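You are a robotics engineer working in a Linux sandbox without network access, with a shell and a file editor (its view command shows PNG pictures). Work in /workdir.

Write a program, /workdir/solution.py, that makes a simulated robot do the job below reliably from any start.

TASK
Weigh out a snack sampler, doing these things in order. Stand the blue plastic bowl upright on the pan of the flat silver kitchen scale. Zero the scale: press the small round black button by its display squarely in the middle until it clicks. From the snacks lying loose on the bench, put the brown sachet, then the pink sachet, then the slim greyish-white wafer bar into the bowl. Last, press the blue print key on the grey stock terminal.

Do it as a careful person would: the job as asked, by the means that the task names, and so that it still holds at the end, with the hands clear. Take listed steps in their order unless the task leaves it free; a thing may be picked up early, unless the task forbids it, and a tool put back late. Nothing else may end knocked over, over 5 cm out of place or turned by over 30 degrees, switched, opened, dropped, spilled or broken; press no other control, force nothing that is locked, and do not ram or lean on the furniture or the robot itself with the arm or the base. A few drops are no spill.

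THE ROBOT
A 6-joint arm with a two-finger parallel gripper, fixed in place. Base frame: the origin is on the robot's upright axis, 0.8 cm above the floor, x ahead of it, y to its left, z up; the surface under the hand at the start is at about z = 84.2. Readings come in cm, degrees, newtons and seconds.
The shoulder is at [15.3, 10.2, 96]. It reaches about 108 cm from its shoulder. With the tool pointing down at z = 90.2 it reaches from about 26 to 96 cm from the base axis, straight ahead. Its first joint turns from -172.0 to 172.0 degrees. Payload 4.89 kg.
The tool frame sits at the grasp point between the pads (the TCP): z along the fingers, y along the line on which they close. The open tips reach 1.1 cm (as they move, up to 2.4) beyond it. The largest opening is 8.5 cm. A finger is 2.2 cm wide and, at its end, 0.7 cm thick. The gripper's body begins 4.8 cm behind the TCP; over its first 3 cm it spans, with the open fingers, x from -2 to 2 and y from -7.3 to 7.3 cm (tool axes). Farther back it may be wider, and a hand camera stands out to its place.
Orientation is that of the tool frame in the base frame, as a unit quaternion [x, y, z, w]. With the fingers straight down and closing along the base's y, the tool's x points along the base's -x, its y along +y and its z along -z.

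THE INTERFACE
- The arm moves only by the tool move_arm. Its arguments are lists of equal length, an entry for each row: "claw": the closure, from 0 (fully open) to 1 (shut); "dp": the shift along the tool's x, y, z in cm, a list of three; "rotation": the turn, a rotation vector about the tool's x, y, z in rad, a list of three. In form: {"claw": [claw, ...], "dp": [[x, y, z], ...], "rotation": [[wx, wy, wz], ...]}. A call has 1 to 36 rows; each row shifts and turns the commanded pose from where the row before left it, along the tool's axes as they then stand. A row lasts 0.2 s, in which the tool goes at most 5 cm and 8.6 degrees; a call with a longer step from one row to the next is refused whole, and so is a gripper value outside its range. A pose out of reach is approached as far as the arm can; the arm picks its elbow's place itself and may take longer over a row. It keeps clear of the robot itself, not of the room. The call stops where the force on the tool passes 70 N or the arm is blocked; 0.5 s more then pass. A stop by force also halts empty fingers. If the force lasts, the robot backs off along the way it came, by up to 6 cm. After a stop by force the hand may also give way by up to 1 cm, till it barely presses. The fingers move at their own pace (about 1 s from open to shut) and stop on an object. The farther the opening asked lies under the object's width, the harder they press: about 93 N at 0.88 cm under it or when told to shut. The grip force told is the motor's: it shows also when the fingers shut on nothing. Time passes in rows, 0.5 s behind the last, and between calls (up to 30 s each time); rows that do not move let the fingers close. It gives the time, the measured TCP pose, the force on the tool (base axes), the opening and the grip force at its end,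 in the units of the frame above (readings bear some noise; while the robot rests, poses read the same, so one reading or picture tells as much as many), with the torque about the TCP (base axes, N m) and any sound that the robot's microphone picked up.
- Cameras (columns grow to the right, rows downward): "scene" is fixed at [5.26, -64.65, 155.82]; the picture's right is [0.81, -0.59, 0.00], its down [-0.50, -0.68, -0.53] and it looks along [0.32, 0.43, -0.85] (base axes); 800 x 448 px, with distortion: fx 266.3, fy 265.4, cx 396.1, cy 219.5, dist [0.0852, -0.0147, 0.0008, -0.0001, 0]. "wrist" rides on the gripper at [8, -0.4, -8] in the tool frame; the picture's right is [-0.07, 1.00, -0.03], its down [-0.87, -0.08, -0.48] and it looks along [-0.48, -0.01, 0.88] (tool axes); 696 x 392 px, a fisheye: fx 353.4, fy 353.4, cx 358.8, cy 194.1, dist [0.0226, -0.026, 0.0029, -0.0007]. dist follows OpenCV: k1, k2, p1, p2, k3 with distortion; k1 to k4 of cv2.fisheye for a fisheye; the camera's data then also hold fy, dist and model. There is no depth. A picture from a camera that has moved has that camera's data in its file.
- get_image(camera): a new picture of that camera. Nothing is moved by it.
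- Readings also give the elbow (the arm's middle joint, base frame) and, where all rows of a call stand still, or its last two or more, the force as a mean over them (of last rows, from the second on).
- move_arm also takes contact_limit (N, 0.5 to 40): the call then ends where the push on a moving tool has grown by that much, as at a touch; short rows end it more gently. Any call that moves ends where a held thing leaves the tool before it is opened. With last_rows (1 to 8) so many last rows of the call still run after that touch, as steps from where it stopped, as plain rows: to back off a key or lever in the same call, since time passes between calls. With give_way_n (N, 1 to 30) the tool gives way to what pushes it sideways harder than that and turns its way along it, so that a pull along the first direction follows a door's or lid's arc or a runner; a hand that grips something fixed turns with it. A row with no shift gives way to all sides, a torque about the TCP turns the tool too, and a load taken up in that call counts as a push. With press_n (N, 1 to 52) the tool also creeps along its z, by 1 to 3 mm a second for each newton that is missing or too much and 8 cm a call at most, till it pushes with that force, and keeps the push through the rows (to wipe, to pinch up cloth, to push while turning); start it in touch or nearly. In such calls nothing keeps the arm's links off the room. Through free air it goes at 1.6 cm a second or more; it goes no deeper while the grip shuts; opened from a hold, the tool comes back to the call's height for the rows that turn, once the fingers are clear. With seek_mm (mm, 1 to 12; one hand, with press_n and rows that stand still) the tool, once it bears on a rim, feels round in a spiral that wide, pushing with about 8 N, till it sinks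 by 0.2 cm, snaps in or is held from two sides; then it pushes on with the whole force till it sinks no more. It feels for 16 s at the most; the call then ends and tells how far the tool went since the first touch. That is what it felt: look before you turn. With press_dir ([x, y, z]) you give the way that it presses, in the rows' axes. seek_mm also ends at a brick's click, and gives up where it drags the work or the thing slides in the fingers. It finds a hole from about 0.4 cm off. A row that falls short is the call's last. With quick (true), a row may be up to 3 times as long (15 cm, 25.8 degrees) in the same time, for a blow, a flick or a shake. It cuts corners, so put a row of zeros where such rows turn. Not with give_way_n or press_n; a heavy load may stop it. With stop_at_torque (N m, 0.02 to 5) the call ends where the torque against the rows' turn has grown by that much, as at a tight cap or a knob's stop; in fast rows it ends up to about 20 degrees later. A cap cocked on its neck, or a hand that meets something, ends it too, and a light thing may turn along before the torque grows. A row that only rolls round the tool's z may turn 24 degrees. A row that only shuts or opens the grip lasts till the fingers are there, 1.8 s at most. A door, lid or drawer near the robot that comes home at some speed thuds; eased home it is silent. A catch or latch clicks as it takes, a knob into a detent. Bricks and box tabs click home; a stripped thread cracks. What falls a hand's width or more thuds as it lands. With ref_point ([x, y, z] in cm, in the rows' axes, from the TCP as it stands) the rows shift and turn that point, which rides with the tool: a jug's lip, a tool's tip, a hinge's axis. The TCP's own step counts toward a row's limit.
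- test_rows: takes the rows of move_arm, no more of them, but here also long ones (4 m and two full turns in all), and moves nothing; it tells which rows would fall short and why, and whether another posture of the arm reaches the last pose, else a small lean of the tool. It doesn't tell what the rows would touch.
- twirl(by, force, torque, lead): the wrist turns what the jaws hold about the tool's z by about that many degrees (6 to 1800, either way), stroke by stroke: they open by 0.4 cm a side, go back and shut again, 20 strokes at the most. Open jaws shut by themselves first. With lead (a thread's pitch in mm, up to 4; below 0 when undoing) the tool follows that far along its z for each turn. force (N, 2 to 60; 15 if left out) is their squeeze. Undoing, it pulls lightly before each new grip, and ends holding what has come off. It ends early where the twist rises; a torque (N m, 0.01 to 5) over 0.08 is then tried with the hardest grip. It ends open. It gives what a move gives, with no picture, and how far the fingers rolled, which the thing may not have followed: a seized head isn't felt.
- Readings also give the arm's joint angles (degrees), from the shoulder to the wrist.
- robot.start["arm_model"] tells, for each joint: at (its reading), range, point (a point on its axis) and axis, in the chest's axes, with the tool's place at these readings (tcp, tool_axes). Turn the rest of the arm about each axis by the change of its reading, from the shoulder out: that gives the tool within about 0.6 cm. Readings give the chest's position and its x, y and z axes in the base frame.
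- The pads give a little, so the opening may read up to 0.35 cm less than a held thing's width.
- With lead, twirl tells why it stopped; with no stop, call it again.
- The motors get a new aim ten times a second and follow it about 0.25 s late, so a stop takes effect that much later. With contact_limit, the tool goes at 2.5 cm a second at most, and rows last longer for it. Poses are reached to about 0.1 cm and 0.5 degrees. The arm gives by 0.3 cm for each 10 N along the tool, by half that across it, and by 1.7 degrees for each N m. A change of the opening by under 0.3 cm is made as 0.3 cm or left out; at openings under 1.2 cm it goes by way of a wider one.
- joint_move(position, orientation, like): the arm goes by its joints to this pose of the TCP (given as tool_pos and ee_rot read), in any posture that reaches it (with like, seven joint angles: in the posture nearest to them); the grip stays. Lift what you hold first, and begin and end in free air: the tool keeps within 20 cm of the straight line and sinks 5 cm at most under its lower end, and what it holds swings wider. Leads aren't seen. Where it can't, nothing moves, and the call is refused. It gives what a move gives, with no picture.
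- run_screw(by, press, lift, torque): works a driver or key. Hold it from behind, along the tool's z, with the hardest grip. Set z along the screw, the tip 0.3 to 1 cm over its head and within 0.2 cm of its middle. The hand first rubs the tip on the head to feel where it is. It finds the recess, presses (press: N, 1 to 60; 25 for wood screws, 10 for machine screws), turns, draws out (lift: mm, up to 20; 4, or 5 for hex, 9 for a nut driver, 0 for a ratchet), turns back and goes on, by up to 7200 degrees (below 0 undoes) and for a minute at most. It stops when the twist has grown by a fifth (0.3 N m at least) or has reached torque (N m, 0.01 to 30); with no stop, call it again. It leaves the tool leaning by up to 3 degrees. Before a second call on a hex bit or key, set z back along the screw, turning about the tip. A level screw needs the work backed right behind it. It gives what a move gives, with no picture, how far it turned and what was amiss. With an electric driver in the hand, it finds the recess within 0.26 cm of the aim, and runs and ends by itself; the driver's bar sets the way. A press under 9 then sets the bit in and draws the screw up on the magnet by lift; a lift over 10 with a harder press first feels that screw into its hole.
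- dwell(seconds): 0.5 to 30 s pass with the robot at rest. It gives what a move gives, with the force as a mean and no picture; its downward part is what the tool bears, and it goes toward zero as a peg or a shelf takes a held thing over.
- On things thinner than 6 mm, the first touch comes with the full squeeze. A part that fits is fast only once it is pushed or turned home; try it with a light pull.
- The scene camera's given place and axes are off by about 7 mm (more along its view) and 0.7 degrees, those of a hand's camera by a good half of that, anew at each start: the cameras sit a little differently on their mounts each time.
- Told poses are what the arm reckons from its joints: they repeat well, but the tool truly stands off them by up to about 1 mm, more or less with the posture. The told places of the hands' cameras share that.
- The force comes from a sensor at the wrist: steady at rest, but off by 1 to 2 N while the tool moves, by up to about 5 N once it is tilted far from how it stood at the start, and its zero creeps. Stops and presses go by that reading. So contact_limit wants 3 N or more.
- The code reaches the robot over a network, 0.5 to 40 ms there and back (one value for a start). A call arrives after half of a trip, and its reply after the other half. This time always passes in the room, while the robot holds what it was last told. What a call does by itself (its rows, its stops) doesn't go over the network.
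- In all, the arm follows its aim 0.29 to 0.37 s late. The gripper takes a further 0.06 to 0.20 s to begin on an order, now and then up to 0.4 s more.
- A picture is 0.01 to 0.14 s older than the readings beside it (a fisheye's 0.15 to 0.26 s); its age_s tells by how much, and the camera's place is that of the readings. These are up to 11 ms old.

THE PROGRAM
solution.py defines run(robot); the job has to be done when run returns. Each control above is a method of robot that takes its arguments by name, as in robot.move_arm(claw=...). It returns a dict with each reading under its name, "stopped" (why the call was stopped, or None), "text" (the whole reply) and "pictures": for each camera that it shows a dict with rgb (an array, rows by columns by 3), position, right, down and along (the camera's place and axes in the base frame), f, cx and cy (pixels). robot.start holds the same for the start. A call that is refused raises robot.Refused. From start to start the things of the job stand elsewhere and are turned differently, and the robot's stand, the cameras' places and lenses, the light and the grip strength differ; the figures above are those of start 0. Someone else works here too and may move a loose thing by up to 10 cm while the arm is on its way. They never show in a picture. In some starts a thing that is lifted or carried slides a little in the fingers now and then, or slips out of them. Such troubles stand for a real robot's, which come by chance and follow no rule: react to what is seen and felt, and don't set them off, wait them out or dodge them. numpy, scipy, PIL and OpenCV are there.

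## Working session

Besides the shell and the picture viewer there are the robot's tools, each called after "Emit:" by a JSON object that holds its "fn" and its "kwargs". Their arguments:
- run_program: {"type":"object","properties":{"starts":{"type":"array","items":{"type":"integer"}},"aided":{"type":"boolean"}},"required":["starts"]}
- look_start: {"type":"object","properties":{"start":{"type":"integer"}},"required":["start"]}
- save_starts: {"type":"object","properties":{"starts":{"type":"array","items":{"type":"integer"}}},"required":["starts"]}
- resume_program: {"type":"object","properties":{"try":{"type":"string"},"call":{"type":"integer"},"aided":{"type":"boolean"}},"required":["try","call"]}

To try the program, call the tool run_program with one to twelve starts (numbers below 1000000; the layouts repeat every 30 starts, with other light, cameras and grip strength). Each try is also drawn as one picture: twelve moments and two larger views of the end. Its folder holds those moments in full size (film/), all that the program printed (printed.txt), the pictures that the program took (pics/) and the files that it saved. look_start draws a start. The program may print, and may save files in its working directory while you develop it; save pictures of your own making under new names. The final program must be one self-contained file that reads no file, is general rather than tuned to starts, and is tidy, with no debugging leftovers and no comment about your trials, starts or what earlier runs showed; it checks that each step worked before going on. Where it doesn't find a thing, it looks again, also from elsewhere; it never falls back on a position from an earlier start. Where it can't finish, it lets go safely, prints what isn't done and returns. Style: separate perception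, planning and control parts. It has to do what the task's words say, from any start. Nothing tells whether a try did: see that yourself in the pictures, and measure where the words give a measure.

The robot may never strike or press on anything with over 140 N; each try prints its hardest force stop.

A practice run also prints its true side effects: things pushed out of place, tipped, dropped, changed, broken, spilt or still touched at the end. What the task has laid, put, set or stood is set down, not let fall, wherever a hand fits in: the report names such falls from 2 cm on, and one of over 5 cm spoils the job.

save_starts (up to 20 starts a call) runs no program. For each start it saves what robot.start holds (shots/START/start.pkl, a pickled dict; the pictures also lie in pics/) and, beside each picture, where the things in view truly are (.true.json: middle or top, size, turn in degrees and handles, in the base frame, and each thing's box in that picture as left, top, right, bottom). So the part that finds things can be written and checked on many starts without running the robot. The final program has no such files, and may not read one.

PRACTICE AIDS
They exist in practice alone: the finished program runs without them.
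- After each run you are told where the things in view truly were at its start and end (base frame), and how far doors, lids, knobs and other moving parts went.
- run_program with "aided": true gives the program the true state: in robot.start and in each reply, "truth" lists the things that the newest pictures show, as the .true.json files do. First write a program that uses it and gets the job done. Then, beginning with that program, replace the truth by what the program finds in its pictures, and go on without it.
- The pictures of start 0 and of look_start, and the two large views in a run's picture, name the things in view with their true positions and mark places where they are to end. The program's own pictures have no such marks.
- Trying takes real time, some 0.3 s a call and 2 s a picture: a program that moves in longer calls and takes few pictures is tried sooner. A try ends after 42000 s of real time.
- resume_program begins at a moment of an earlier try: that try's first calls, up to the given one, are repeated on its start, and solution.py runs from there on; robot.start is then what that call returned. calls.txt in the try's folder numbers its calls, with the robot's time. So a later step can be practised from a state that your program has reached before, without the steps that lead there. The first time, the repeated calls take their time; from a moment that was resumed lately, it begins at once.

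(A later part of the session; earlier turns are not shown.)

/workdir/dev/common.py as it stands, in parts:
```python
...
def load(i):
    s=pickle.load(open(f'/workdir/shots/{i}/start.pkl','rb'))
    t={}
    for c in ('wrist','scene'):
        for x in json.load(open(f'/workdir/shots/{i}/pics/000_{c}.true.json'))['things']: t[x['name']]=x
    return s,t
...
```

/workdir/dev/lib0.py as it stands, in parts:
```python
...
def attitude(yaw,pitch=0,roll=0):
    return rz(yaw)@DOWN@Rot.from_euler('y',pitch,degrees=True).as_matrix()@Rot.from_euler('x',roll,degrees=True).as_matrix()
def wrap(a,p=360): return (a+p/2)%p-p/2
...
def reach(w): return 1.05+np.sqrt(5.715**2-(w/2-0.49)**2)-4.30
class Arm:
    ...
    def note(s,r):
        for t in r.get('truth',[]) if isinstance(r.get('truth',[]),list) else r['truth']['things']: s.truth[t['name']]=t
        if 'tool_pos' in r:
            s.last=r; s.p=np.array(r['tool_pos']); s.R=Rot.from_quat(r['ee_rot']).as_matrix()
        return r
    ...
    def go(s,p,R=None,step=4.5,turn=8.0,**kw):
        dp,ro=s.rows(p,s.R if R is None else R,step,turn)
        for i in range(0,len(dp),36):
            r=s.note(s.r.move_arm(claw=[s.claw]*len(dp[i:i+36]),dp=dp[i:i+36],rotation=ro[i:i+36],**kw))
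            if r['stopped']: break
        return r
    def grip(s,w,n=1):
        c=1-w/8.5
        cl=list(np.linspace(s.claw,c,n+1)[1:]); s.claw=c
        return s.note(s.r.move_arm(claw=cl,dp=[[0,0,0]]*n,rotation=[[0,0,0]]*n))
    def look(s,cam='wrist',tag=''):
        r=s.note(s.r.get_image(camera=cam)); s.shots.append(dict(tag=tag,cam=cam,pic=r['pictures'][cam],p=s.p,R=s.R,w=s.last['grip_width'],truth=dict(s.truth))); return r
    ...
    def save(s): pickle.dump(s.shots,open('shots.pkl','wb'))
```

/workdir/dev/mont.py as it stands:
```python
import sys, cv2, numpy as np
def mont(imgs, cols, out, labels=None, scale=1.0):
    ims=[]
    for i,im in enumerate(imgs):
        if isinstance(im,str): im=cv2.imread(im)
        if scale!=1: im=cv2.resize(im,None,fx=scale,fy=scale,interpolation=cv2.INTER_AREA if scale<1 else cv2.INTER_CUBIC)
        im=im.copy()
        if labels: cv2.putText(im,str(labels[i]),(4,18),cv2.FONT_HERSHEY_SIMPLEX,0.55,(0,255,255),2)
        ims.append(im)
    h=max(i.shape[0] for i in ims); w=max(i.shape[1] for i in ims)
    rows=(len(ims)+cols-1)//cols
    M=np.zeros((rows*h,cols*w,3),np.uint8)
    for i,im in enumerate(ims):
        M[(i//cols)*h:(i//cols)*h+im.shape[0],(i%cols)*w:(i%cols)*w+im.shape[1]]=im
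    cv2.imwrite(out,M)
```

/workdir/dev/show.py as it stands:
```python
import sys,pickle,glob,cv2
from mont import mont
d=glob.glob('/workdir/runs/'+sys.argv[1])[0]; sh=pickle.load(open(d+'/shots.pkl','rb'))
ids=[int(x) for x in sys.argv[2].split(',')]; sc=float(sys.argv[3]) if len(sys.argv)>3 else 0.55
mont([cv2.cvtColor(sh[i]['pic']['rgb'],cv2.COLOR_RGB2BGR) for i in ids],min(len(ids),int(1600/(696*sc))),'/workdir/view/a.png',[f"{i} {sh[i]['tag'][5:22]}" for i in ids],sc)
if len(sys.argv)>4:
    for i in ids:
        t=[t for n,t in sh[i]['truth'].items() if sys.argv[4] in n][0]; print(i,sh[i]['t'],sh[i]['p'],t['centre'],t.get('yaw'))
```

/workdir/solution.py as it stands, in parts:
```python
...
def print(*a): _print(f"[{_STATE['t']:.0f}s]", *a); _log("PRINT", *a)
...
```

```bash
cd /workdir/dev && python - <<'EOF'
import pickle,cv2
from mont import mont
ims=[];L=[]
for st,ids in ((101,(27,28,34,35)),(102,(29,30,31,32)),(98,(27,28,42,43)),(119,(33,34,43,44))):
    sh=pickle.load(open(f'/workdir/runs/011_start{st}/shots.pkl','rb'))
    for i in ids: ims.append(cv2.cvtColor(sh[i]['pic']['rgb'],cv2.COLOR_RGB2BGR)[30:,140:560]); L.append(f'{st} {i}')
mont(ims,4,'../view/a.png',L,0.85)
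EOF
grep -n "" ../runs/011_start101/calls.txt | sed -n '100,135p' | tr '\n' ';'; grep "#2[5-9]" ../runs/011_start101/log.txt | cut -c1-150
```

```text
100:100 118.2 s move_arm;101:101 119.5 s move_arm;102:102 121.9 s move_arm;103:103 124.0 s move_arm;104:104 125.0 s move_arm;105:105 126.0 s dwell;106:106 126.0 s get_image;107:107 127.4 s test_rows;108:108 130.4 s move_arm;109:109 131.4 s dwell;110:110 131.5 s get_image;111:111 131.7 s test_rows;112:112 134.3 s move_arm;113:113 135.3 s dwell;114:114 135.3 s get_image;115:115 135.7 s test_rows;116:116 136.8 s move_arm;117:117 141.2 s move_arm;118:118 142.0 s move_arm;119:119 144.5 s move_arm;120:120 145.5 s dwell;121:121 145.5 s get_image;122:122 147.0 s move_arm;123:123 148.2 s move_arm;124:124 149.2 s dwell;125:125 149.3 s get_image;126:126 153.6 s move_arm;127:127 154.7 s dwell;128:128 154.7 s get_image;129:129 155.6 s move_arm;130:130 159.1 s move_arm;131:131 160.3 s move_arm;132:132 162.6 s move_arm;133:133 164.7 s move_arm;134:134 165.7 s move_arm;135:135 166.7 s dwell; 131.4 #25  scan pink sachet (S[ 71.45 -13.    85.97] a220 s0.75 z1.00, S[ 80.55 -13.35  85.97] a140 s0.13 z1.00)
 131.4 #25  refine pink sachet S[ 71.41 -12.9   85.97] a221 s0.75 z0.96
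 135.3 #26  scan pink sachet (S[ 71.71 -12.6   85.97] a220 s0.63 z1.00)
 135.3 #26  refine pink sachet S[ 71.52 -12.82  85.97] a220 s0.63 z0.96
 141.2 #26  feel<take<put_in_bowl [ 71.49 -12.9   86.16] F [-0.3, -0.1, 0.7] w 8.51 0.1  stopped in row 20: the force on the tool 
 144.5 #26  grip<take<put_in_bowl [ 71.48 -12.84  87.19] F [0.1, 0.3, -0.2] w 5.8 0.3   
 149.2 #28  slide_in_grip pink sachet (0.120, 0.951)
 154.7 #29  slide_in_grip pink sachet (2.400, 0.385)
 154.7 #29  fit_ring (R[ 30.54 -43.55  92.77] r7.18 t0.0, 0.667)
 159.1 #29  feel<lay_in_bowl<put_in_bowl [ 30.46 -43.57  91.2 ] F [0.0, 0.2, 0.3] w 5.8 0.0   
 160.3 #29  grip<lay_in_bowl<put_in_bowl [ 30.46 -43.57  91.2 ] F [0.1, 0.1, 0.3] w 7.92 0.0   
 165.7 #29  grip<look_into_bowl<lies_in_bowl<put_in_bowl [ 30.47 -43.54 104.66] F [-0.3, 0.2, 0.0] w 8.51 0.1   
```

View /workdir/view/a.png

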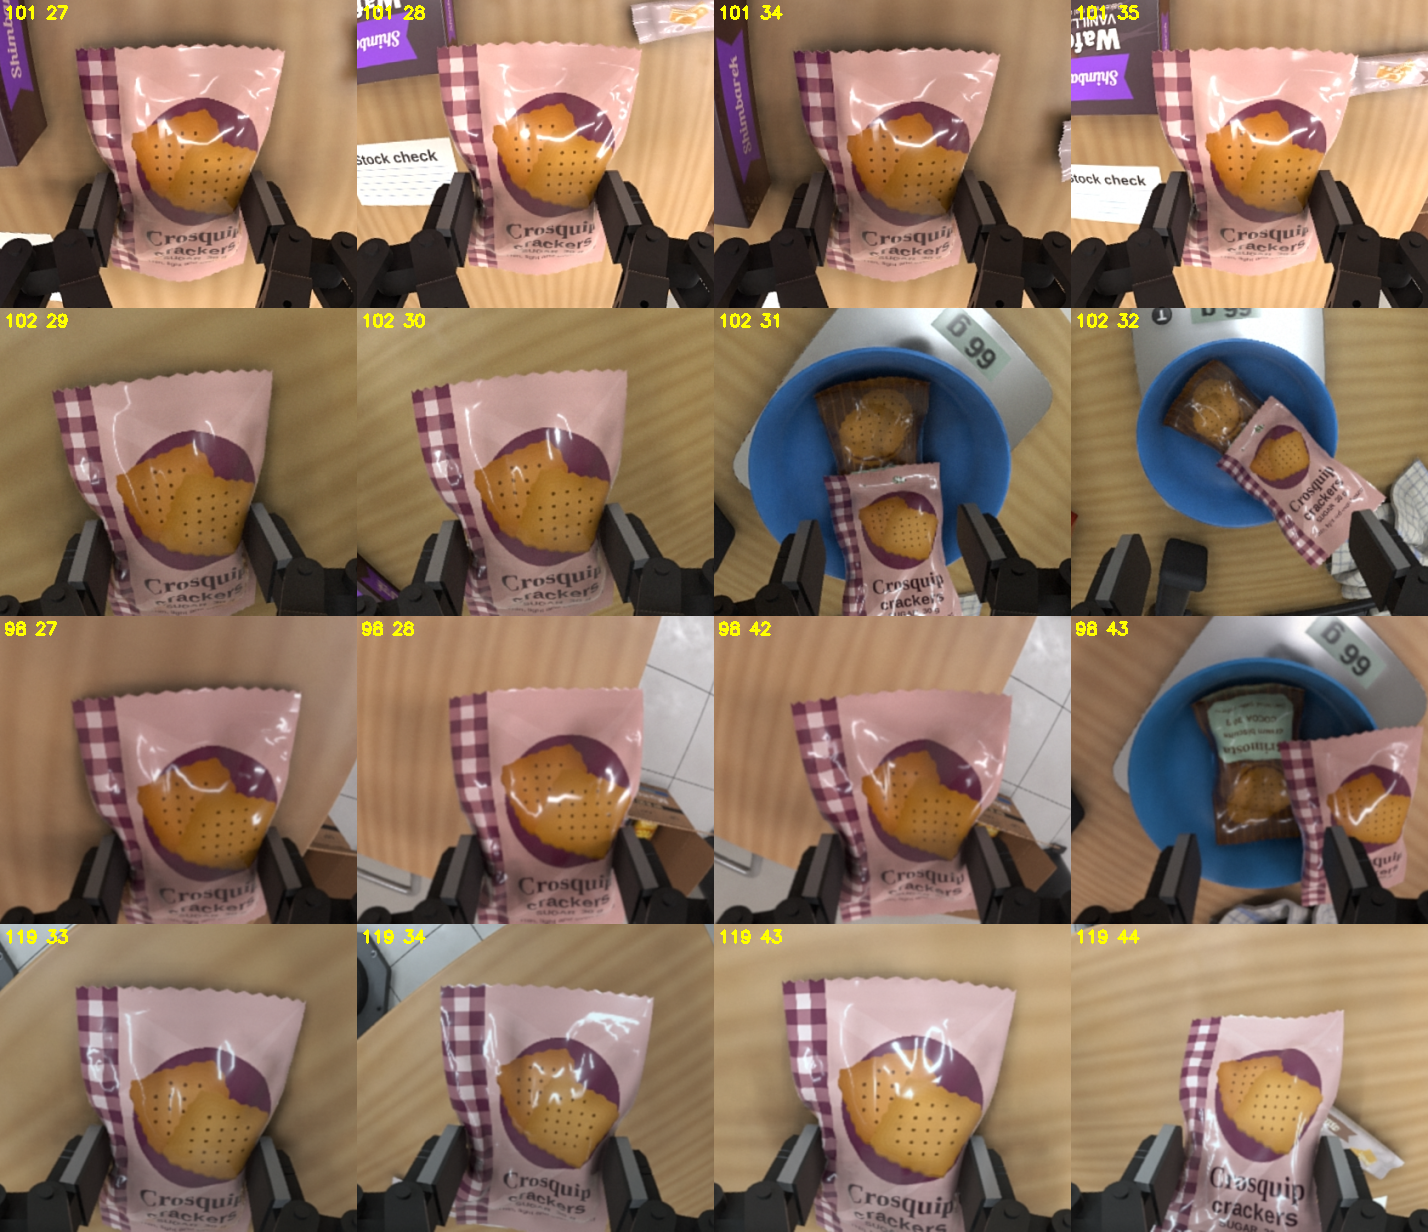

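```bash
cd /workdir && cat > dev/e6.py <<'EOF'
N='sugar cracker sachet'; WS=(5.8,5.0,4.2,3.4,2.6); H=4
def rel(a):
    t=a.truth[N]; return np.round(a.R.T@(np.array(t['centre'])-a.p),1)
def force(a): return np.mean([a.note(a.r.dwell(seconds=0.5))['gripper_force'] for _ in range(3)])
def run(robot):
    a=Arm(robot); a.look(); T=a.truth; R=a.R.copy(); z0=T[N]['foot_top_z'][0]
    yaw=np.degrees(np.arctan2(-R[1,0],-R[0,0]))
    for w in WS:
        c=np.array(T[N]['centre']); c[2]=z0
        a.grip(8.5); a.go(c+[0,0,5],R); a.go(c+[0,0,reach(w)+0.18],R,step=1)
        a.grip(w); o=[f'f{a.last["gripper_force"]}',rel(a)]
        a.go(a.p+[0,0,H],step=1); o.append(rel(a)); o.append('f%.2f'%force(a)); p=a.p.copy(); a.look()
        for d,dy in (((6,0,0),0),((0,0,0),0),((0,0,0),40),((0,0,0),0),((0,4,0),0),((0,0,0),0),((0,0,-4),0),((0,0,0),0)):
            a.go(p+R@d,attitude(yaw+dy)); o.append(rel(a))
            if o[-1][2]>4.5: break
        o.append('f%.2f'%force(a)); print(w,*o)
        a.go(p,R); a.look()
        if rel(a)[2]<4: a.go(c+[0,0,reach(w)+0.5],step=1)
    print({k:v for k,v in T[N].items()})
    a.grip(8.5); a.go(a.p+[0,0,6]); a.look(); a.save()
EOF
cat dev/lib0.py dev/e6.py > solution.py
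```

```text
(no output)
```

Emit:
{"fn": "resume_program", "kwargs": {"try": "011_start101", "call": 116, "aided": true}}

```text
start 101: the program ran to its end; ended at 246 s after 100 calls; force stops 0; side effects: none; picture: runs/012_start101/film.png
truly, at the start (base frame, cm): plastic bowl middle [47.0, -16.9, 88.1], turned -149.0 degrees; kitchen scale pan top [30.7, -43.7, 86.9], turned -139.0 degrees; kitchen scale tare button middle [19.7, -39.5, 87.0], slid to -0.0 (shut 0.0, open 0.2); cocoa biscuit sachet middle [9.1, -44.1, 85.9], turned -12.0 degrees; sugar cracker sachet middle [71.4, -12.9, 85.9], turned 130.0 degrees; coconut wafer bar middle [55.6, -6.8, 86.0], turned -124.0 degrees; print key middle [67.4, -54.9, 89.4], slid to -0.0 (shut 0.0, open 0.3); kitchen scale middle [29.5, -42.3, 86.0], turned -139.0 degrees; checked cloth middle [57.7, -44.3, 87.1], its own corners [[62.9, -53.5, 85.3], [51.4, -52.3, 85.4], [49.9, -34.1, 85.3], [68.9, -46.7, 89.5]], 36% lying open; scanner trigger middle [39.4, -67.4, 88.4], slid to -0.0 (shut 0.0, open 0.4); barcode scanner middle [38.4, -65.6, 88.4], turned -174.0 degrees; save key middle [71.1, -51.8, 89.4], slid to -0.0 (shut 0.0, open 0.3)
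truly, at the end (base frame, cm): plastic bowl middle [30.6, -43.5, 89.9], turned -148.0 degrees; kitchen scale tare button middle [19.7, -39.5, 87.0], slid to -0.0 (shut 0.0, open 0.2); cocoa biscuit sachet middle [30.7, -43.6, 89.0]; sugar cracker sachet middle [67.2, -16.6, 85.8]; coconut wafer bar middle [55.6, -6.8, 86.0], turned -124.0 degrees; print key middle [67.4, -54.9, 89.4], slid to -0.0 (shut 0.0, open 0.3); vanilla wafer box middle [76.0, -29.1, 86.7], turned -136.0 degrees; stock card middle [86.0, -17.8, 85.1], turned 135.0 degrees; checked cloth middle [57.7, -44.3, 87.1], its own corners [[62.9, -53.5, 85.3], [51.4, -52.3, 85.4], [49.9, -34.1, 85.3], [68.9, -46.7, 89.5]], 36% lying open; water bottle middle [98.7, -38.2, 95.7], turned -123.0 degrees; ink pad lid middle [105.3, -26.6, 86.7], turned to -0.0 degrees (shut 0.0, open 170.0); lid middle [98.7, -38.2, 106.1], turned -123.0 degrees; ink pad middle [105.4, -26.6, 85.8], turned -86.0 degrees; plus key middle [71.8, -56.4, 89.4], slid to -0.0 (shut 0.0, open 0.3); printer lid middle [89.9, -53.3, 94.7], turned to -0.0 degrees (shut 0.0, open 105.0)
truly, parts that move: kitchen scale tare button slides from 0 (shut) to 2 (open) mm: -0 at the start, -0 to 1.4 on the way, -0 at the end; print key slides from 0 (shut) to 3 (open) mm: -0 at the start, -0 to -0 on the way, -0 at the end; scanner trigger slides from 0 (shut) to 4 (open) mm: -0 at the start, -0 to -0 on the way, -0 at the end; save key slides from 0 (shut) to 3 (open) mm: -0 at the start, -0 to -0 on the way, -0 at the end; clear key slides from 0 (shut) to 3 (open) mm: -0 at the start, -0 to -0 on the way, -0 at the end; plus key slides from 0 (shut) to 3 (open) mm: -0 at the start, -0 to -0 on the way, -0 at the end; top bench drawer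 slides from 0 (shut) to 495 (open) mm: 0 at the start, 0 to 0 on the way, 0 at the end; second bench drawer slides from 0 (shut) to 495 (open) mm: 0 at the start, 0 to 0 on the way, 0 at the end
5.8 f0.4 [-0.   0.   1.5] [-0.  -0.   2.3] f0.37 [-0.1  0.1  2.4] [2.3 0.3 5.5] f0.07
5.0 f0.6 [0.1 0.  1.6] [ 0.4 -0.2  3. ] f0.37 [ 0.4 -0.2  3. ] [ 0.5 -0.2  3. ] [ 0.4 -0.3  3. ] [ 1.1 -0.4  5.4] f0.03
4.2 f1.6 [-0.   0.   1.8] [ 0.2 -0.   2.8] f0.27 [ 0.3 -0.1  2.8] [ 2.3 -0.2  5.7] f0.03
3.4 f1.3 [-0.   0.   1.9] [-0.1 -0.1  2.1] f0.90 [-0.  -0.1  2.1] [-0.  -0.   2.1] [-0.1 -0.1  2.1] [-0.1 -0.   2.1] [-0.1 -0.   2.1] [-0.1 -0.1  2.1] [-0.1 -0.   2.1] [-0.1  0.   2.1] f0.83
2.6 f0.8 [ 0.  -0.1  1.9] [ 0.1 -0.1  2. ] f1.10 [-0.  -0.1  2.1] [ 0. -0.  2.] [-0.  -0.1  2.1] [-0. -0.  2.] [-0.  -0.1  2. ] [-0.  -0.1  2. ] [-0.  -0.1  2. ] [-0.  -0.1  2. ] f0.73
{'name': 'sugar cracker sachet', 'centre': [67.1, -16.7, 86.1], 'corners': [[61.1, -20.9, 86.0], [68.4, -22.4, 85.3], [73.0, -12.7, 85.8], [66.0, -10.8, 85.2]], 'top_z': 87.7}
```

```bash
cd /workdir/dev && python show.py 012_start101 1,3,5,7,8,9,10,11 0.55
```

```text
(no output)
```

View /workdir/view/a.png

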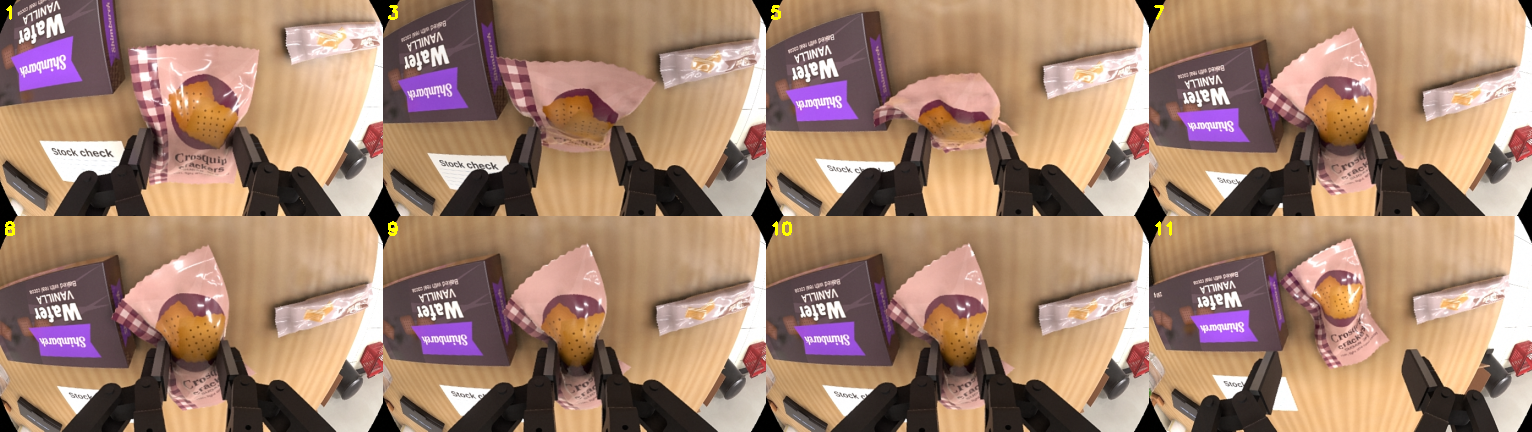

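```bash
cd /workdir && cat > dev/e6.py <<'EOF'
N='sugar cracker sachet'; W0=7.6; TESTS=((5.6,0.0),(4.6,0.0)); H=4
def rel(a):
    t=a.truth[N]; r=a.R.T@(np.array(t['centre'])-a.p); s=''
    if 'corners' in t:
        c=(np.array(t['corners'])-a.p)@a.R; c=c[np.argsort(c[:,0])]; d=c[2:].mean(0)-c[:2].mean(0); s='/%.0f'%np.degrees(np.arctan2(d[2],d[0]))
    return r,'%.1f,%.1f'%(r[0],r[2])+s
def force(a): return np.mean([a.note(a.r.dwell(seconds=0.5))['gripper_force'] for _ in range(3)])
def run(robot):
    a=Arm(robot); a.look(); T=a.truth; R=a.R.copy(); z0=T[N]['foot_top_z'][0]
    yaw=np.degrees(np.arctan2(-R[1,0],-R[0,0]))
    for w,rise in TESTS:
        c=np.array(T[N]['centre']); c[2]=z0
        a.grip(8.5); a.go(c+[0,0,4],R); a.go(c+[0,0,reach(8.5)+0.05],R,step=1)
        ws=np.linspace(8.5,w,int((8.5-w)/0.35)+1); z=np.array([reach(x) for x in ws])+rise*np.clip((W0-0.5-ws)/(W0-0.5-w),0,1)
        a.claw=1-w/8.5; a.note(robot.move_arm(claw=list(1-ws[1:]/8.5),dp=[[0,0,-d] for d in np.diff(z)],rotation=[[0,0,0]]*(len(ws)-1)))
        o=[f'f{a.last["gripper_force"]} w{a.last["grip_width"]} tip %.2f'%(a.p[2]-z0-reach(w)),rel(a)[1]]
        a.go(a.p+[0,0,H],step=1); o.append(rel(a)[1]); o.append('f%.2f'%force(a)); p=a.p.copy(); a.look()
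        for d,dy in (((6,0,0),0),((0,0,0),0),((0,0,0),40),((0,0,0),0),((0,4,0),0),((0,0,0),0),((0,0,-4),0),((0,0,0),0)):
            a.go(p+R@d,attitude(yaw+dy)); o.append(rel(a)[1])
            if rel(a)[0][2]>4.5: break
        o.append('f%.2f'%force(a)); print(w,rise,*o)
        a.go(p,R); a.look()
        if rel(a)[0][2]<4: a.go(c+[0,0,reach(w)+0.5],step=1)
    a.grip(8.5); a.go(a.p+[0,0,6]); a.look(); a.save()
EOF
cat dev/lib0.py dev/e6.py > solution.py
```

```text
(no output)
```

Emit:
{"fn": "resume_program", "kwargs": {"try": "011_start101", "call": 116, "aided": true}}

```text
start 101: the program ran to its end; ended at 190 s after 50 calls; force stops 0; side effects: none; picture: runs/013_start101/film.png
truly, at the start (base frame, cm): plastic bowl middle [47.0, -16.9, 88.1], turned -149.0 degrees; kitchen scale pan top [30.7, -43.7, 86.9], turned -139.0 degrees; kitchen scale tare button middle [19.7, -39.5, 87.0], slid to -0.0 (shut 0.0, open 0.2); cocoa biscuit sachet middle [9.1, -44.1, 85.9], turned -12.0 degrees; sugar cracker sachet middle [71.4, -12.9, 85.9], turned 130.0 degrees; coconut wafer bar middle [55.6, -6.8, 86.0], turned -124.0 degrees; print key middle [67.4, -54.9, 89.4], slid to -0.0 (shut 0.0, open 0.3); kitchen scale middle [29.5, -42.3, 86.0], turned -139.0 degrees; checked cloth middle [57.7, -44.3, 87.1], its own corners [[62.9, -53.5, 85.3], [51.4, -52.3, 85.4], [49.9, -34.1, 85.3], [68.9, -46.7, 89.5]], 36% lying open; scanner trigger middle [39.4, -67.4, 88.4], slid to -0.0 (shut 0.0, open 0.4); barcode scanner middle [38.4, -65.6, 88.4], turned -174.0 degrees; save key middle [71.1, -51.8, 89.4], slid to -0.0 (shut 0.0, open 0.3)
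truly, at the end (base frame, cm): plastic bowl middle [30.6, -43.5, 89.9], turned -148.0 degrees; kitchen scale tare button middle [19.7, -39.5, 87.0], slid to -0.0 (shut 0.0, open 0.2); cocoa biscuit sachet middle [30.7, -43.6, 89.0]; sugar cracker sachet middle [71.4, -12.7, 85.8]; coconut wafer bar middle [55.6, -6.8, 86.0], turned -124.0 degrees; print key middle [67.4, -54.9, 89.4], slid to -0.0 (shut 0.0, open 0.3); stock card middle [86.0, -17.8, 85.1], turned 135.0 degrees; vanilla wafer box middle [76.0, -29.1, 86.7], turned -136.0 degrees; checked cloth middle [57.7, -44.3, 87.1], its own corners [[62.9, -53.5, 85.3], [51.4, -52.3, 85.4], [49.9, -34.1, 85.3], [68.9, -46.7, 89.5]], 36% lying open; clear key middle [74.7, -48.6, 89.4], slid to -0.0 (shut 0.0, open 0.3); ink pad lid middle [105.3, -26.6, 86.7], turned to -0.0 degrees (shut 0.0, open 170.0); water bottle middle [98.7, -38.2, 95.7], turned -123.0 degrees; ink pad middle [105.4, -26.6, 85.8], turned -86.0 degrees; save key middle [71.1, -51.8, 89.4], slid to -0.0 (shut 0.0, open 0.3); lid middle [98.7, -38.2, 106.1], turned -123.0 degrees; minus key middle [75.6, -53.2, 89.4], slid to -0.0 (shut 0.0, open 0.3)
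truly, parts that move: kitchen scale tare button slides from 0 (shut) to 2 (open) mm: -0 at the start, -0 to -0 on the way, -0 at the end; print key slides from 0 (shut) to 3 (open) mm: -0 at the start, -0 to -0 on the way, -0 at the end; scanner trigger slides from 0 (shut) to 4 (open) mm: -0 at the start, -0 to -0 on the way, -0 at the end; save key slides from 0 (shut) to 3 (open) mm: -0 at the start, -0 to -0 on the way, -0 at the end; clear key slides from 0 (shut) to 3 (open) mm: -0 at the start, -0 to -0 on the way, -0 at the end; ink pad lid turns from 0 (shut) to 170 (open) degrees: -0 at the start, -0 to -0 on the way, -0 at the end; minus key slides from 0 (shut) to 3 (open) mm: -0 at the start, -0 to -0 on the way, -0 at the end
5.6 0.0 f1.0 w5.57 tip 0.02 -0.0,1.3/0 -0.1,1.9/3 f0.33 -0.2,1.9/4 -0.1,1.9/4 -0.1,1.9/4 -0.1,1.9/4 -0.1,2.0/4 -0.1,2.0/4 -0.1,1.9/5 -0.2,2.0/5 f0.70
4.6 0.0 f1.4 w4.51 tip 0.06 -0.0,1.5/1 -0.1,1.7/5 f0.90 -0.1,1.8/4 -0.1,1.8/4 -0.1,1.8/4 -0.1,1.8/4 -0.1,1.8/4 -0.0,1.8/2 -0.0,1.8/4 -0.1,1.8/3 f0.80
```

```bash
cd /workdir && cat > dev/e7.py <<'EOF'
TESTS=(('sugar cracker sachet',7.6,4.8,0.0),('coconut wafer bar',2.8,1.6,0.0),('cocoa biscuit sachet',6.8,4.6,0.0)); H=4
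def rel(a,N):
    t=a.truth[N]; r=a.R.T@(np.array(t['centre'])-a.p); s=''
    if 'corners' in t:
        c=(np.array(t['corners'])-a.p)@a.R; c=c[np.argsort(c[:,0])]; d=c[2:].mean(0)-c[:2].mean(0); s='/%.0f'%np.degrees(np.arctan2(d[2],d[0]))
    return r,'%.1f,%.1f'%(r[0],r[2])+s
def force(a): return np.mean([a.note(a.r.dwell(seconds=0.5))['gripper_force'] for _ in range(4)])
def run(robot):
    a=Arm(robot); T=a.truth; z0=T['plastic bowl']['foot_top_z'][0]
    for N,W0,w,rise in TESTS:
        if N not in T: continue
        c=np.array(T[N]['centre']); c[2]=z0; az=np.degrees(np.arctan2(c[1],c[0])); yaw=az+wrap(T[N]['yaw']+90-az,180); R=attitude(yaw); wo=min(8.5,W0+2)
        c=c+R[:,0]*0.5
        a.grip(wo); a.go(c+[0,0,14],R); a.go(c+[0,0,4],R); a.look(); a.go(c+[0,0,reach(wo)+0.05],R,step=1)
        ws=np.linspace(wo,w,int((wo-w)/0.35)+1); z=np.array([reach(x) for x in ws])+rise*np.clip((W0-0.5-ws)/(W0-0.5-w),0,1)
        a.claw=1-w/8.5; a.note(robot.move_arm(claw=list(1-ws[1:]/8.5),dp=[[0,0,-d] for d in np.diff(z)],rotation=[[0,0,0]]*(len(ws)-1)))
        o=[f'f{a.last["gripper_force"]} w{a.last["grip_width"]} tip %.2f'%(a.p[2]-z0-reach(w)),rel(a,N)[1]]
        a.go(a.p+[0,0,H],step=1); o.append(rel(a,N)[1]); o.append('f%.2f'%force(a)); p=a.p.copy(); a.look()
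        for d,ro in (((4,0,0),0),((0,0,-4),0),((0,0,0),.3),((0,0,-8),0),((5,0,-5),0),((0,0,-12),0)):
            d=np.array(d,float); a.note(robot.move_arm(claw=[a.claw]*4,dp=[list(d),list(-d)]*2,rotation=[[0,0,ro],[0,0,-ro]]*2,quick=True)); o.append(rel(a,N)[1])
            if rel(a,N)[0][2]>4.5: break
        o.append('f%.2f'%force(a)); print(N[:5],w,rise,*o)
        a.go(p,R); a.look()
        if rel(a,N)[0][2]<4: a.go(c+[0,0,reach(w)+0.5],step=1)
        a.grip(wo); a.go(a.p+[0,0,12]); a.look()
    a.save()
EOF
cat dev/lib0.py dev/e7.py > solution.py
```

```text
(no output)
```

Emit:
{"fn": "run_program", "kwargs": {"starts": [98,101,119], "aided": true}}

```text
start 98: the program ran to its end; ended at 102 s after 84 calls; force stops 0; side effects: none; picture: runs/014_start98/film.png
truly, at the start (base frame, cm): plastic bowl middle [47.1, -19.7, 87.1], turned 83.0 degrees; kitchen scale pan top [33.3, -42.8, 85.8], turned -139.0 degrees; kitchen scale tare button middle [22.3, -38.5, 86.0], slid to -0.0 (shut 0.0, open 0.2); cocoa biscuit sachet middle [0.8, -52.9, 84.9], turned 163.0 degrees; sugar cracker sachet middle [77.0, 13.3, 84.9], turned 151.0 degrees; coconut wafer bar middle [59.4, -13.5, 84.9], turned -124.0 degrees; print key middle [69.8, -54.1, 88.4], slid to -0.0 (shut 0.0, open 0.3); vanilla wafer box middle [73.7, -23.9, 85.6], turned 177.0 degrees; checked cloth middle [60.1, -43.6, 86.1], its own corners [[65.4, -52.8, 84.3], [53.8, -51.6, 84.4], [52.2, -33.5, 84.3], [71.3, -46.0, 88.5]], 36% lying open
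truly, at the end (base frame, cm): plastic bowl middle [47.1, -19.7, 87.1], turned 83.0 degrees; kitchen scale pan top [33.3, -42.8, 85.8], turned -139.0 degrees; kitchen scale tare button middle [22.3, -38.5, 86.0], slid to -0.0 (shut 0.0, open 0.2); cocoa biscuit sachet middle [0.8, -52.8, 84.7]; sugar cracker sachet middle [76.7, 13.1, 84.7]; coconut wafer bar middle [59.3, -13.5, 84.8]; print key middle [69.8, -54.1, 88.4], slid to -0.0 (shut 0.0, open 0.3); chocolate wafer box middle [16.9, -79.9, 85.6], turned -131.0 degrees; kitchen scale middle [32.1, -41.4, 84.9], turned -139.0 degrees; scanner trigger middle [39.1, -71.0, 87.3], slid to -0.0 (shut 0.0, open 0.4); barcode scanner middle [38.4, -69.1, 87.3], turned 176.0 degrees
truly, parts that move: kitchen scale tare button slides from 0 (shut) to 2 (open) mm: -0 at the start, -0 to -0 on the way, -0 at the end; print key slides from 0 (shut) to 3 (open) mm: -0 at the start, -0 to -0 on the way, -0 at the end; clear key slides from 0 (shut) to 3 (open) mm: -0 at the start, -0 to -0 on the way, -0 at the end; save key slides from 0 (shut) to 3 (open) mm: -0 at the start, -0 to -0 on the way, -0 at the end; minus key slides from 0 (shut) to 3 (open) mm: -0 at the start, -0 to -0 on the way, -0 at the end; scanner trigger slides from 0 (shut) to 4 (open) mm: -0 at the start, -0 to -0 on the way, -0 at the end
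sugar 4.8 0.0 f1.2 w4.83 tip 0.07 -0.3,1.4/-1 -0.3,1.7/-1 f0.82 -0.2,1.6/-1 -0.3,1.7/-1 -0.3,1.7/-1 -0.3,1.7/-1 -0.3,1.8/-1 -0.3,1.8/-2 f0.65
cocon 1.6 0.0 f1.2 w1.59 tip 0.03 -0.5,1.8/2 -0.5,2.2/-1 f0.85 -0.5,2.2/-2 -0.5,2.2/-2 -0.5,2.2/-2 -0.4,2.3/-4 -0.4,2.3/-3 -0.4,2.4/-4 f0.40
cocoa 4.6 0.0 f1.1 w4.59 tip 0.06 -0.5,1.5/-0 -0.5,1.9/-4 f0.53 -0.5,1.9/-4 -0.5,1.9/-4 -0.5,1.9/-4 -0.5,2.0/-3 -0.5,2.0/-4 -0.4,2.2/-10 f0.50

start 101: the program ran to its end; ended at 107 s after 84 calls; force stops 0; side effects: none; picture: runs/014_start101/film.png
truly, at the start (base frame, cm): plastic bowl middle [47.0, -16.9, 88.1], turned -149.0 degrees; kitchen scale pan top [30.7, -43.7, 86.9], turned -139.0 degrees; kitchen scale tare button middle [19.7, -39.5, 87.0], slid to -0.0 (shut 0.0, open 0.2); cocoa biscuit sachet middle [9.1, -44.1, 85.9], turned -12.0 degrees; sugar cracker sachet middle [71.4, -12.9, 85.9], turned 130.0 degrees; coconut wafer bar middle [55.6, -6.8, 86.0], turned -124.0 degrees; print key middle [67.4, -54.9, 89.4], slid to -0.0 (shut 0.0, open 0.3); kitchen scale middle [29.5, -42.3, 86.0], turned -139.0 degrees; checked cloth middle [57.7, -44.3, 87.1], its own corners [[62.9, -53.5, 85.3], [51.4, -52.3, 85.4], [49.9, -34.1, 85.3], [68.9, -46.7, 89.5]], 36% lying open; scanner trigger middle [39.4, -67.4, 88.4], slid to -0.0 (shut 0.0, open 0.4); barcode scanner middle [38.4, -65.6, 88.4], turned -174.0 degrees; save key middle [71.1, -51.8, 89.4], slid to -0.0 (shut 0.0, open 0.3)
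truly, at the end (base frame, cm): plastic bowl middle [46.9, -17.0, 88.1], turned -149.0 degrees; kitchen scale pan top [30.7, -43.7, 86.9], turned -139.0 degrees; kitchen scale tare button middle [19.7, -39.5, 87.0], slid to -0.0 (shut 0.0, open 0.2); cocoa biscuit sachet middle [9.0, -43.9, 85.7]; sugar cracker sachet middle [71.2, -12.8, 85.7]; coconut wafer bar middle [55.5, -6.8, 85.8]; print key middle [67.4, -54.9, 89.4], slid to -0.0 (shut 0.0, open 0.3); kitchen scale middle [29.5, -42.3, 86.0], turned -139.0 degrees; chocolate wafer box middle [15.4, -78.3, 86.7], turned -102.0 degrees; scanner trigger middle [39.4, -67.4, 88.4], slid to -0.0 (shut 0.0, open 0.4); barcode scanner middle [38.4, -65.6, 88.4], turned -174.0 degrees; top bench drawer middle [2.7, -75.7, 71.9], slid to 0.0 (shut 0.0, open 49.5)
truly, parts that move: kitchen scale tare button slides from 0 (shut) to 2 (open) mm: -0 at the start, -0 to -0 on the way, -0 at the end; print key slides from 0 (shut) to 3 (open) mm: -0 at the start, -0 to -0 on the way, -0 at the end; scanner trigger slides from 0 (shut) to 4 (open) mm: -0 at the start, -0 to -0 on the way, -0 at the end; save key slides from 0 (shut) to 3 (open) mm: -0 at the start, -0 to -0 on the way, -0 at the end; clear key slides from 0 (shut) to 3 (open) mm: -0 at the start, -0 to -0 on the way, -0 at the end; ink pad lid turns from 0 (shut) to 170 (open) degrees: -0 at the start, -0 to -0 on the way, -0 at the end; minus key slides from 0 (shut) to 3 (open) mm: -0 at the start, -0 to -0 on the way, -0 at the end; top bench drawer slides from 0 (shut) to 495 (open) mm: 0 at the start, 0 to 0 on the way, 0 at the end
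sugar 4.8 0.0 f1.0 w4.76 tip -0.02 -0.5,1.3/-1 -0.5,1.6/-4 f0.62 -0.5,1.6/-4 -0.5,1.6/-4 -0.5,1.7/-5 -0.4,1.7/-5 -0.5,1.7/-5 -0.4,1.7/-6 f0.70
cocon 1.6 0.0 f0.9 w1.57 tip -0.04 -0.5,1.7/2 -0.5,2.2/-0 f0.93 -0.5,2.2/-1 -0.5,2.2/-1 -0.5,2.2/-1 -0.5,2.2/-1 -0.5,2.3/-1 -0.5,2.2/-2 f0.92
cocoa 4.6 0.0 f0.2 w4.59 tip 0.11 -0.4,1.7/-0 -0.4,1.9/-2 f0.43 -0.4,2.0/-2 -0.4,2.0/-5 -0.4,2.1/-5 -0.4,2.1/-6 -0.4,2.1/-6 -0.3,2.2/-10 f0.32

start 119: the program ran to its end; ended at 113 s after 84 calls; force stops 0; side effects: none; picture: runs/014_start119/film.png
truly, at the start (base frame, cm): plastic bowl middle [40.9, 22.3, 88.6], turned -94.0 degrees; kitchen scale pan top [52.9, -5.5, 87.3], turned -97.0 degrees; kitchen scale tare button middle [41.9, -9.8, 87.4], slid to -0.0 (shut 0.0, open 0.2); cocoa biscuit sachet middle [35.9, -38.2, 86.3], turned 16.0 degrees; sugar cracker sachet middle [45.3, 71.8, 86.3], turned 51.0 degrees; coconut wafer bar middle [57.3, 50.3, 86.4], turned -49.0 degrees; print key middle [86.8, 12.1, 89.8], slid to -0.0 (shut 0.0, open 0.3); kitchen scale middle [51.1, -5.3, 86.4], turned -97.0 degrees; chocolate wafer box middle [63.3, -36.0, 87.1], turned -127.0 degrees; barcode scanner middle [73.5, -18.5, 88.8], turned -158.0 degrees; scanner trigger middle [74.9, -20.0, 88.8], slid to -0.0 (shut 0.0, open 0.4)
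truly, at the end (base frame, cm): plastic bowl middle [40.9, 22.3, 88.6], turned -94.0 degrees; kitchen scale tare button middle [41.9, -9.8, 87.4], slid to -0.0 (shut 0.0, open 0.2); cocoa biscuit sachet middle [35.7, -38.1, 86.1]; print key middle [86.8, 12.1, 89.8], slid to -0.0 (shut 0.0, open 0.3); chocolate wafer box middle [63.3, -36.0, 87.1], turned -127.0 degrees; top bench drawer middle [55.3, -48.2, 72.3], slid to 0.0 (shut 0.0, open 49.5); kitchen scale middle [51.1, -5.3, 86.4], turned -97.0 degrees; cheese cracker sachet middle [69.9, -57.7, 95.2], turned -96.0 degrees; cheese cracker sachet middle [70.0, -57.7, 93.5], turned -93.0 degrees; cheese cracker sachet middle [70.0, -57.7, 91.8], turned -95.0 degrees; cheese cracker sachet middle [69.9, -57.7, 90.1], turned -96.0 degrees; drink mix pouch middle [69.9, -57.2, 86.7], turned -95.0 degrees; barcode scanner middle [73.5, -18.5, 88.8], turned -158.0 degrees; matcha sachet middle [69.3, -65.9, 95.2], turned -94.0 degrees; matcha sachet middle [69.2, -65.9, 93.5], turned -93.0 degrees
truly, parts that move: kitchen scale tare button slides from 0 (shut) to 2 (open) mm: -0 at the start, -0 to -0 on the way, -0 at the end; print key slides from 0 (shut) to 3 (open) mm: -0 at the start, -0 to -0 on the way, -0 at the end; scanner trigger slides from 0 (shut) to 4 (open) mm: -0 at the start, -0 to -0 on the way, -0 at the end; left bench cupboard door turns from 0 (shut) to 108 (open) degrees: 0 at the start, 0 to 0 on the way, 0 at the end; save key slides from 0 (shut) to 3 (open) mm: -0 at the start, -0 to -0 on the way, -0 at the end; ink pad lid turns from 0 (shut) to 170 (open) degrees: -0 at the start, -0 to -0 on the way, -0 at the end; clear key slides from 0 (shut) to 3 (open) mm: -0 at the start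, -0 to -0 on the way, -0 at the end; top bench drawer slides from 0 (shut) to 495 (open) mm: 0 at the start, 0 to 0 on the way, 0 at the end
sugar 4.8 0.0 f1.1 w4.8 tip -0.03 -0.4,1.2/-1 -0.3,1.4/-4 f0.85 -0.3,1.5/-4 -0.4,1.4/-5 -0.4,1.5/-5 -0.4,1.5/-5 -0.3,1.5/-5 -0.3,1.5/-6 f0.55
cocon 1.6 0.0 f0.5 w1.57 tip 0.04 -0.6,1.8/2 -0.5,2.2/-0 f0.80 -0.5,2.3/-2 -0.5,2.3/-3 -0.5,2.4/-3 -0.5,2.3/-3 -0.5,2.4/-4 -0.5,2.3/-5 f0.62
cocoa 4.6 0.0 f0.6 w4.54 tip 0.07 -0.5,1.5/-0 -0.4,1.8/-3 f0.28 -0.4,2.0/-6 -0.4,2.0/-6 -0.4,2.0/-6 -0.4,2.0/-6 -0.4,2.0/-6 -0.3,2.1/-7 f0.70
```

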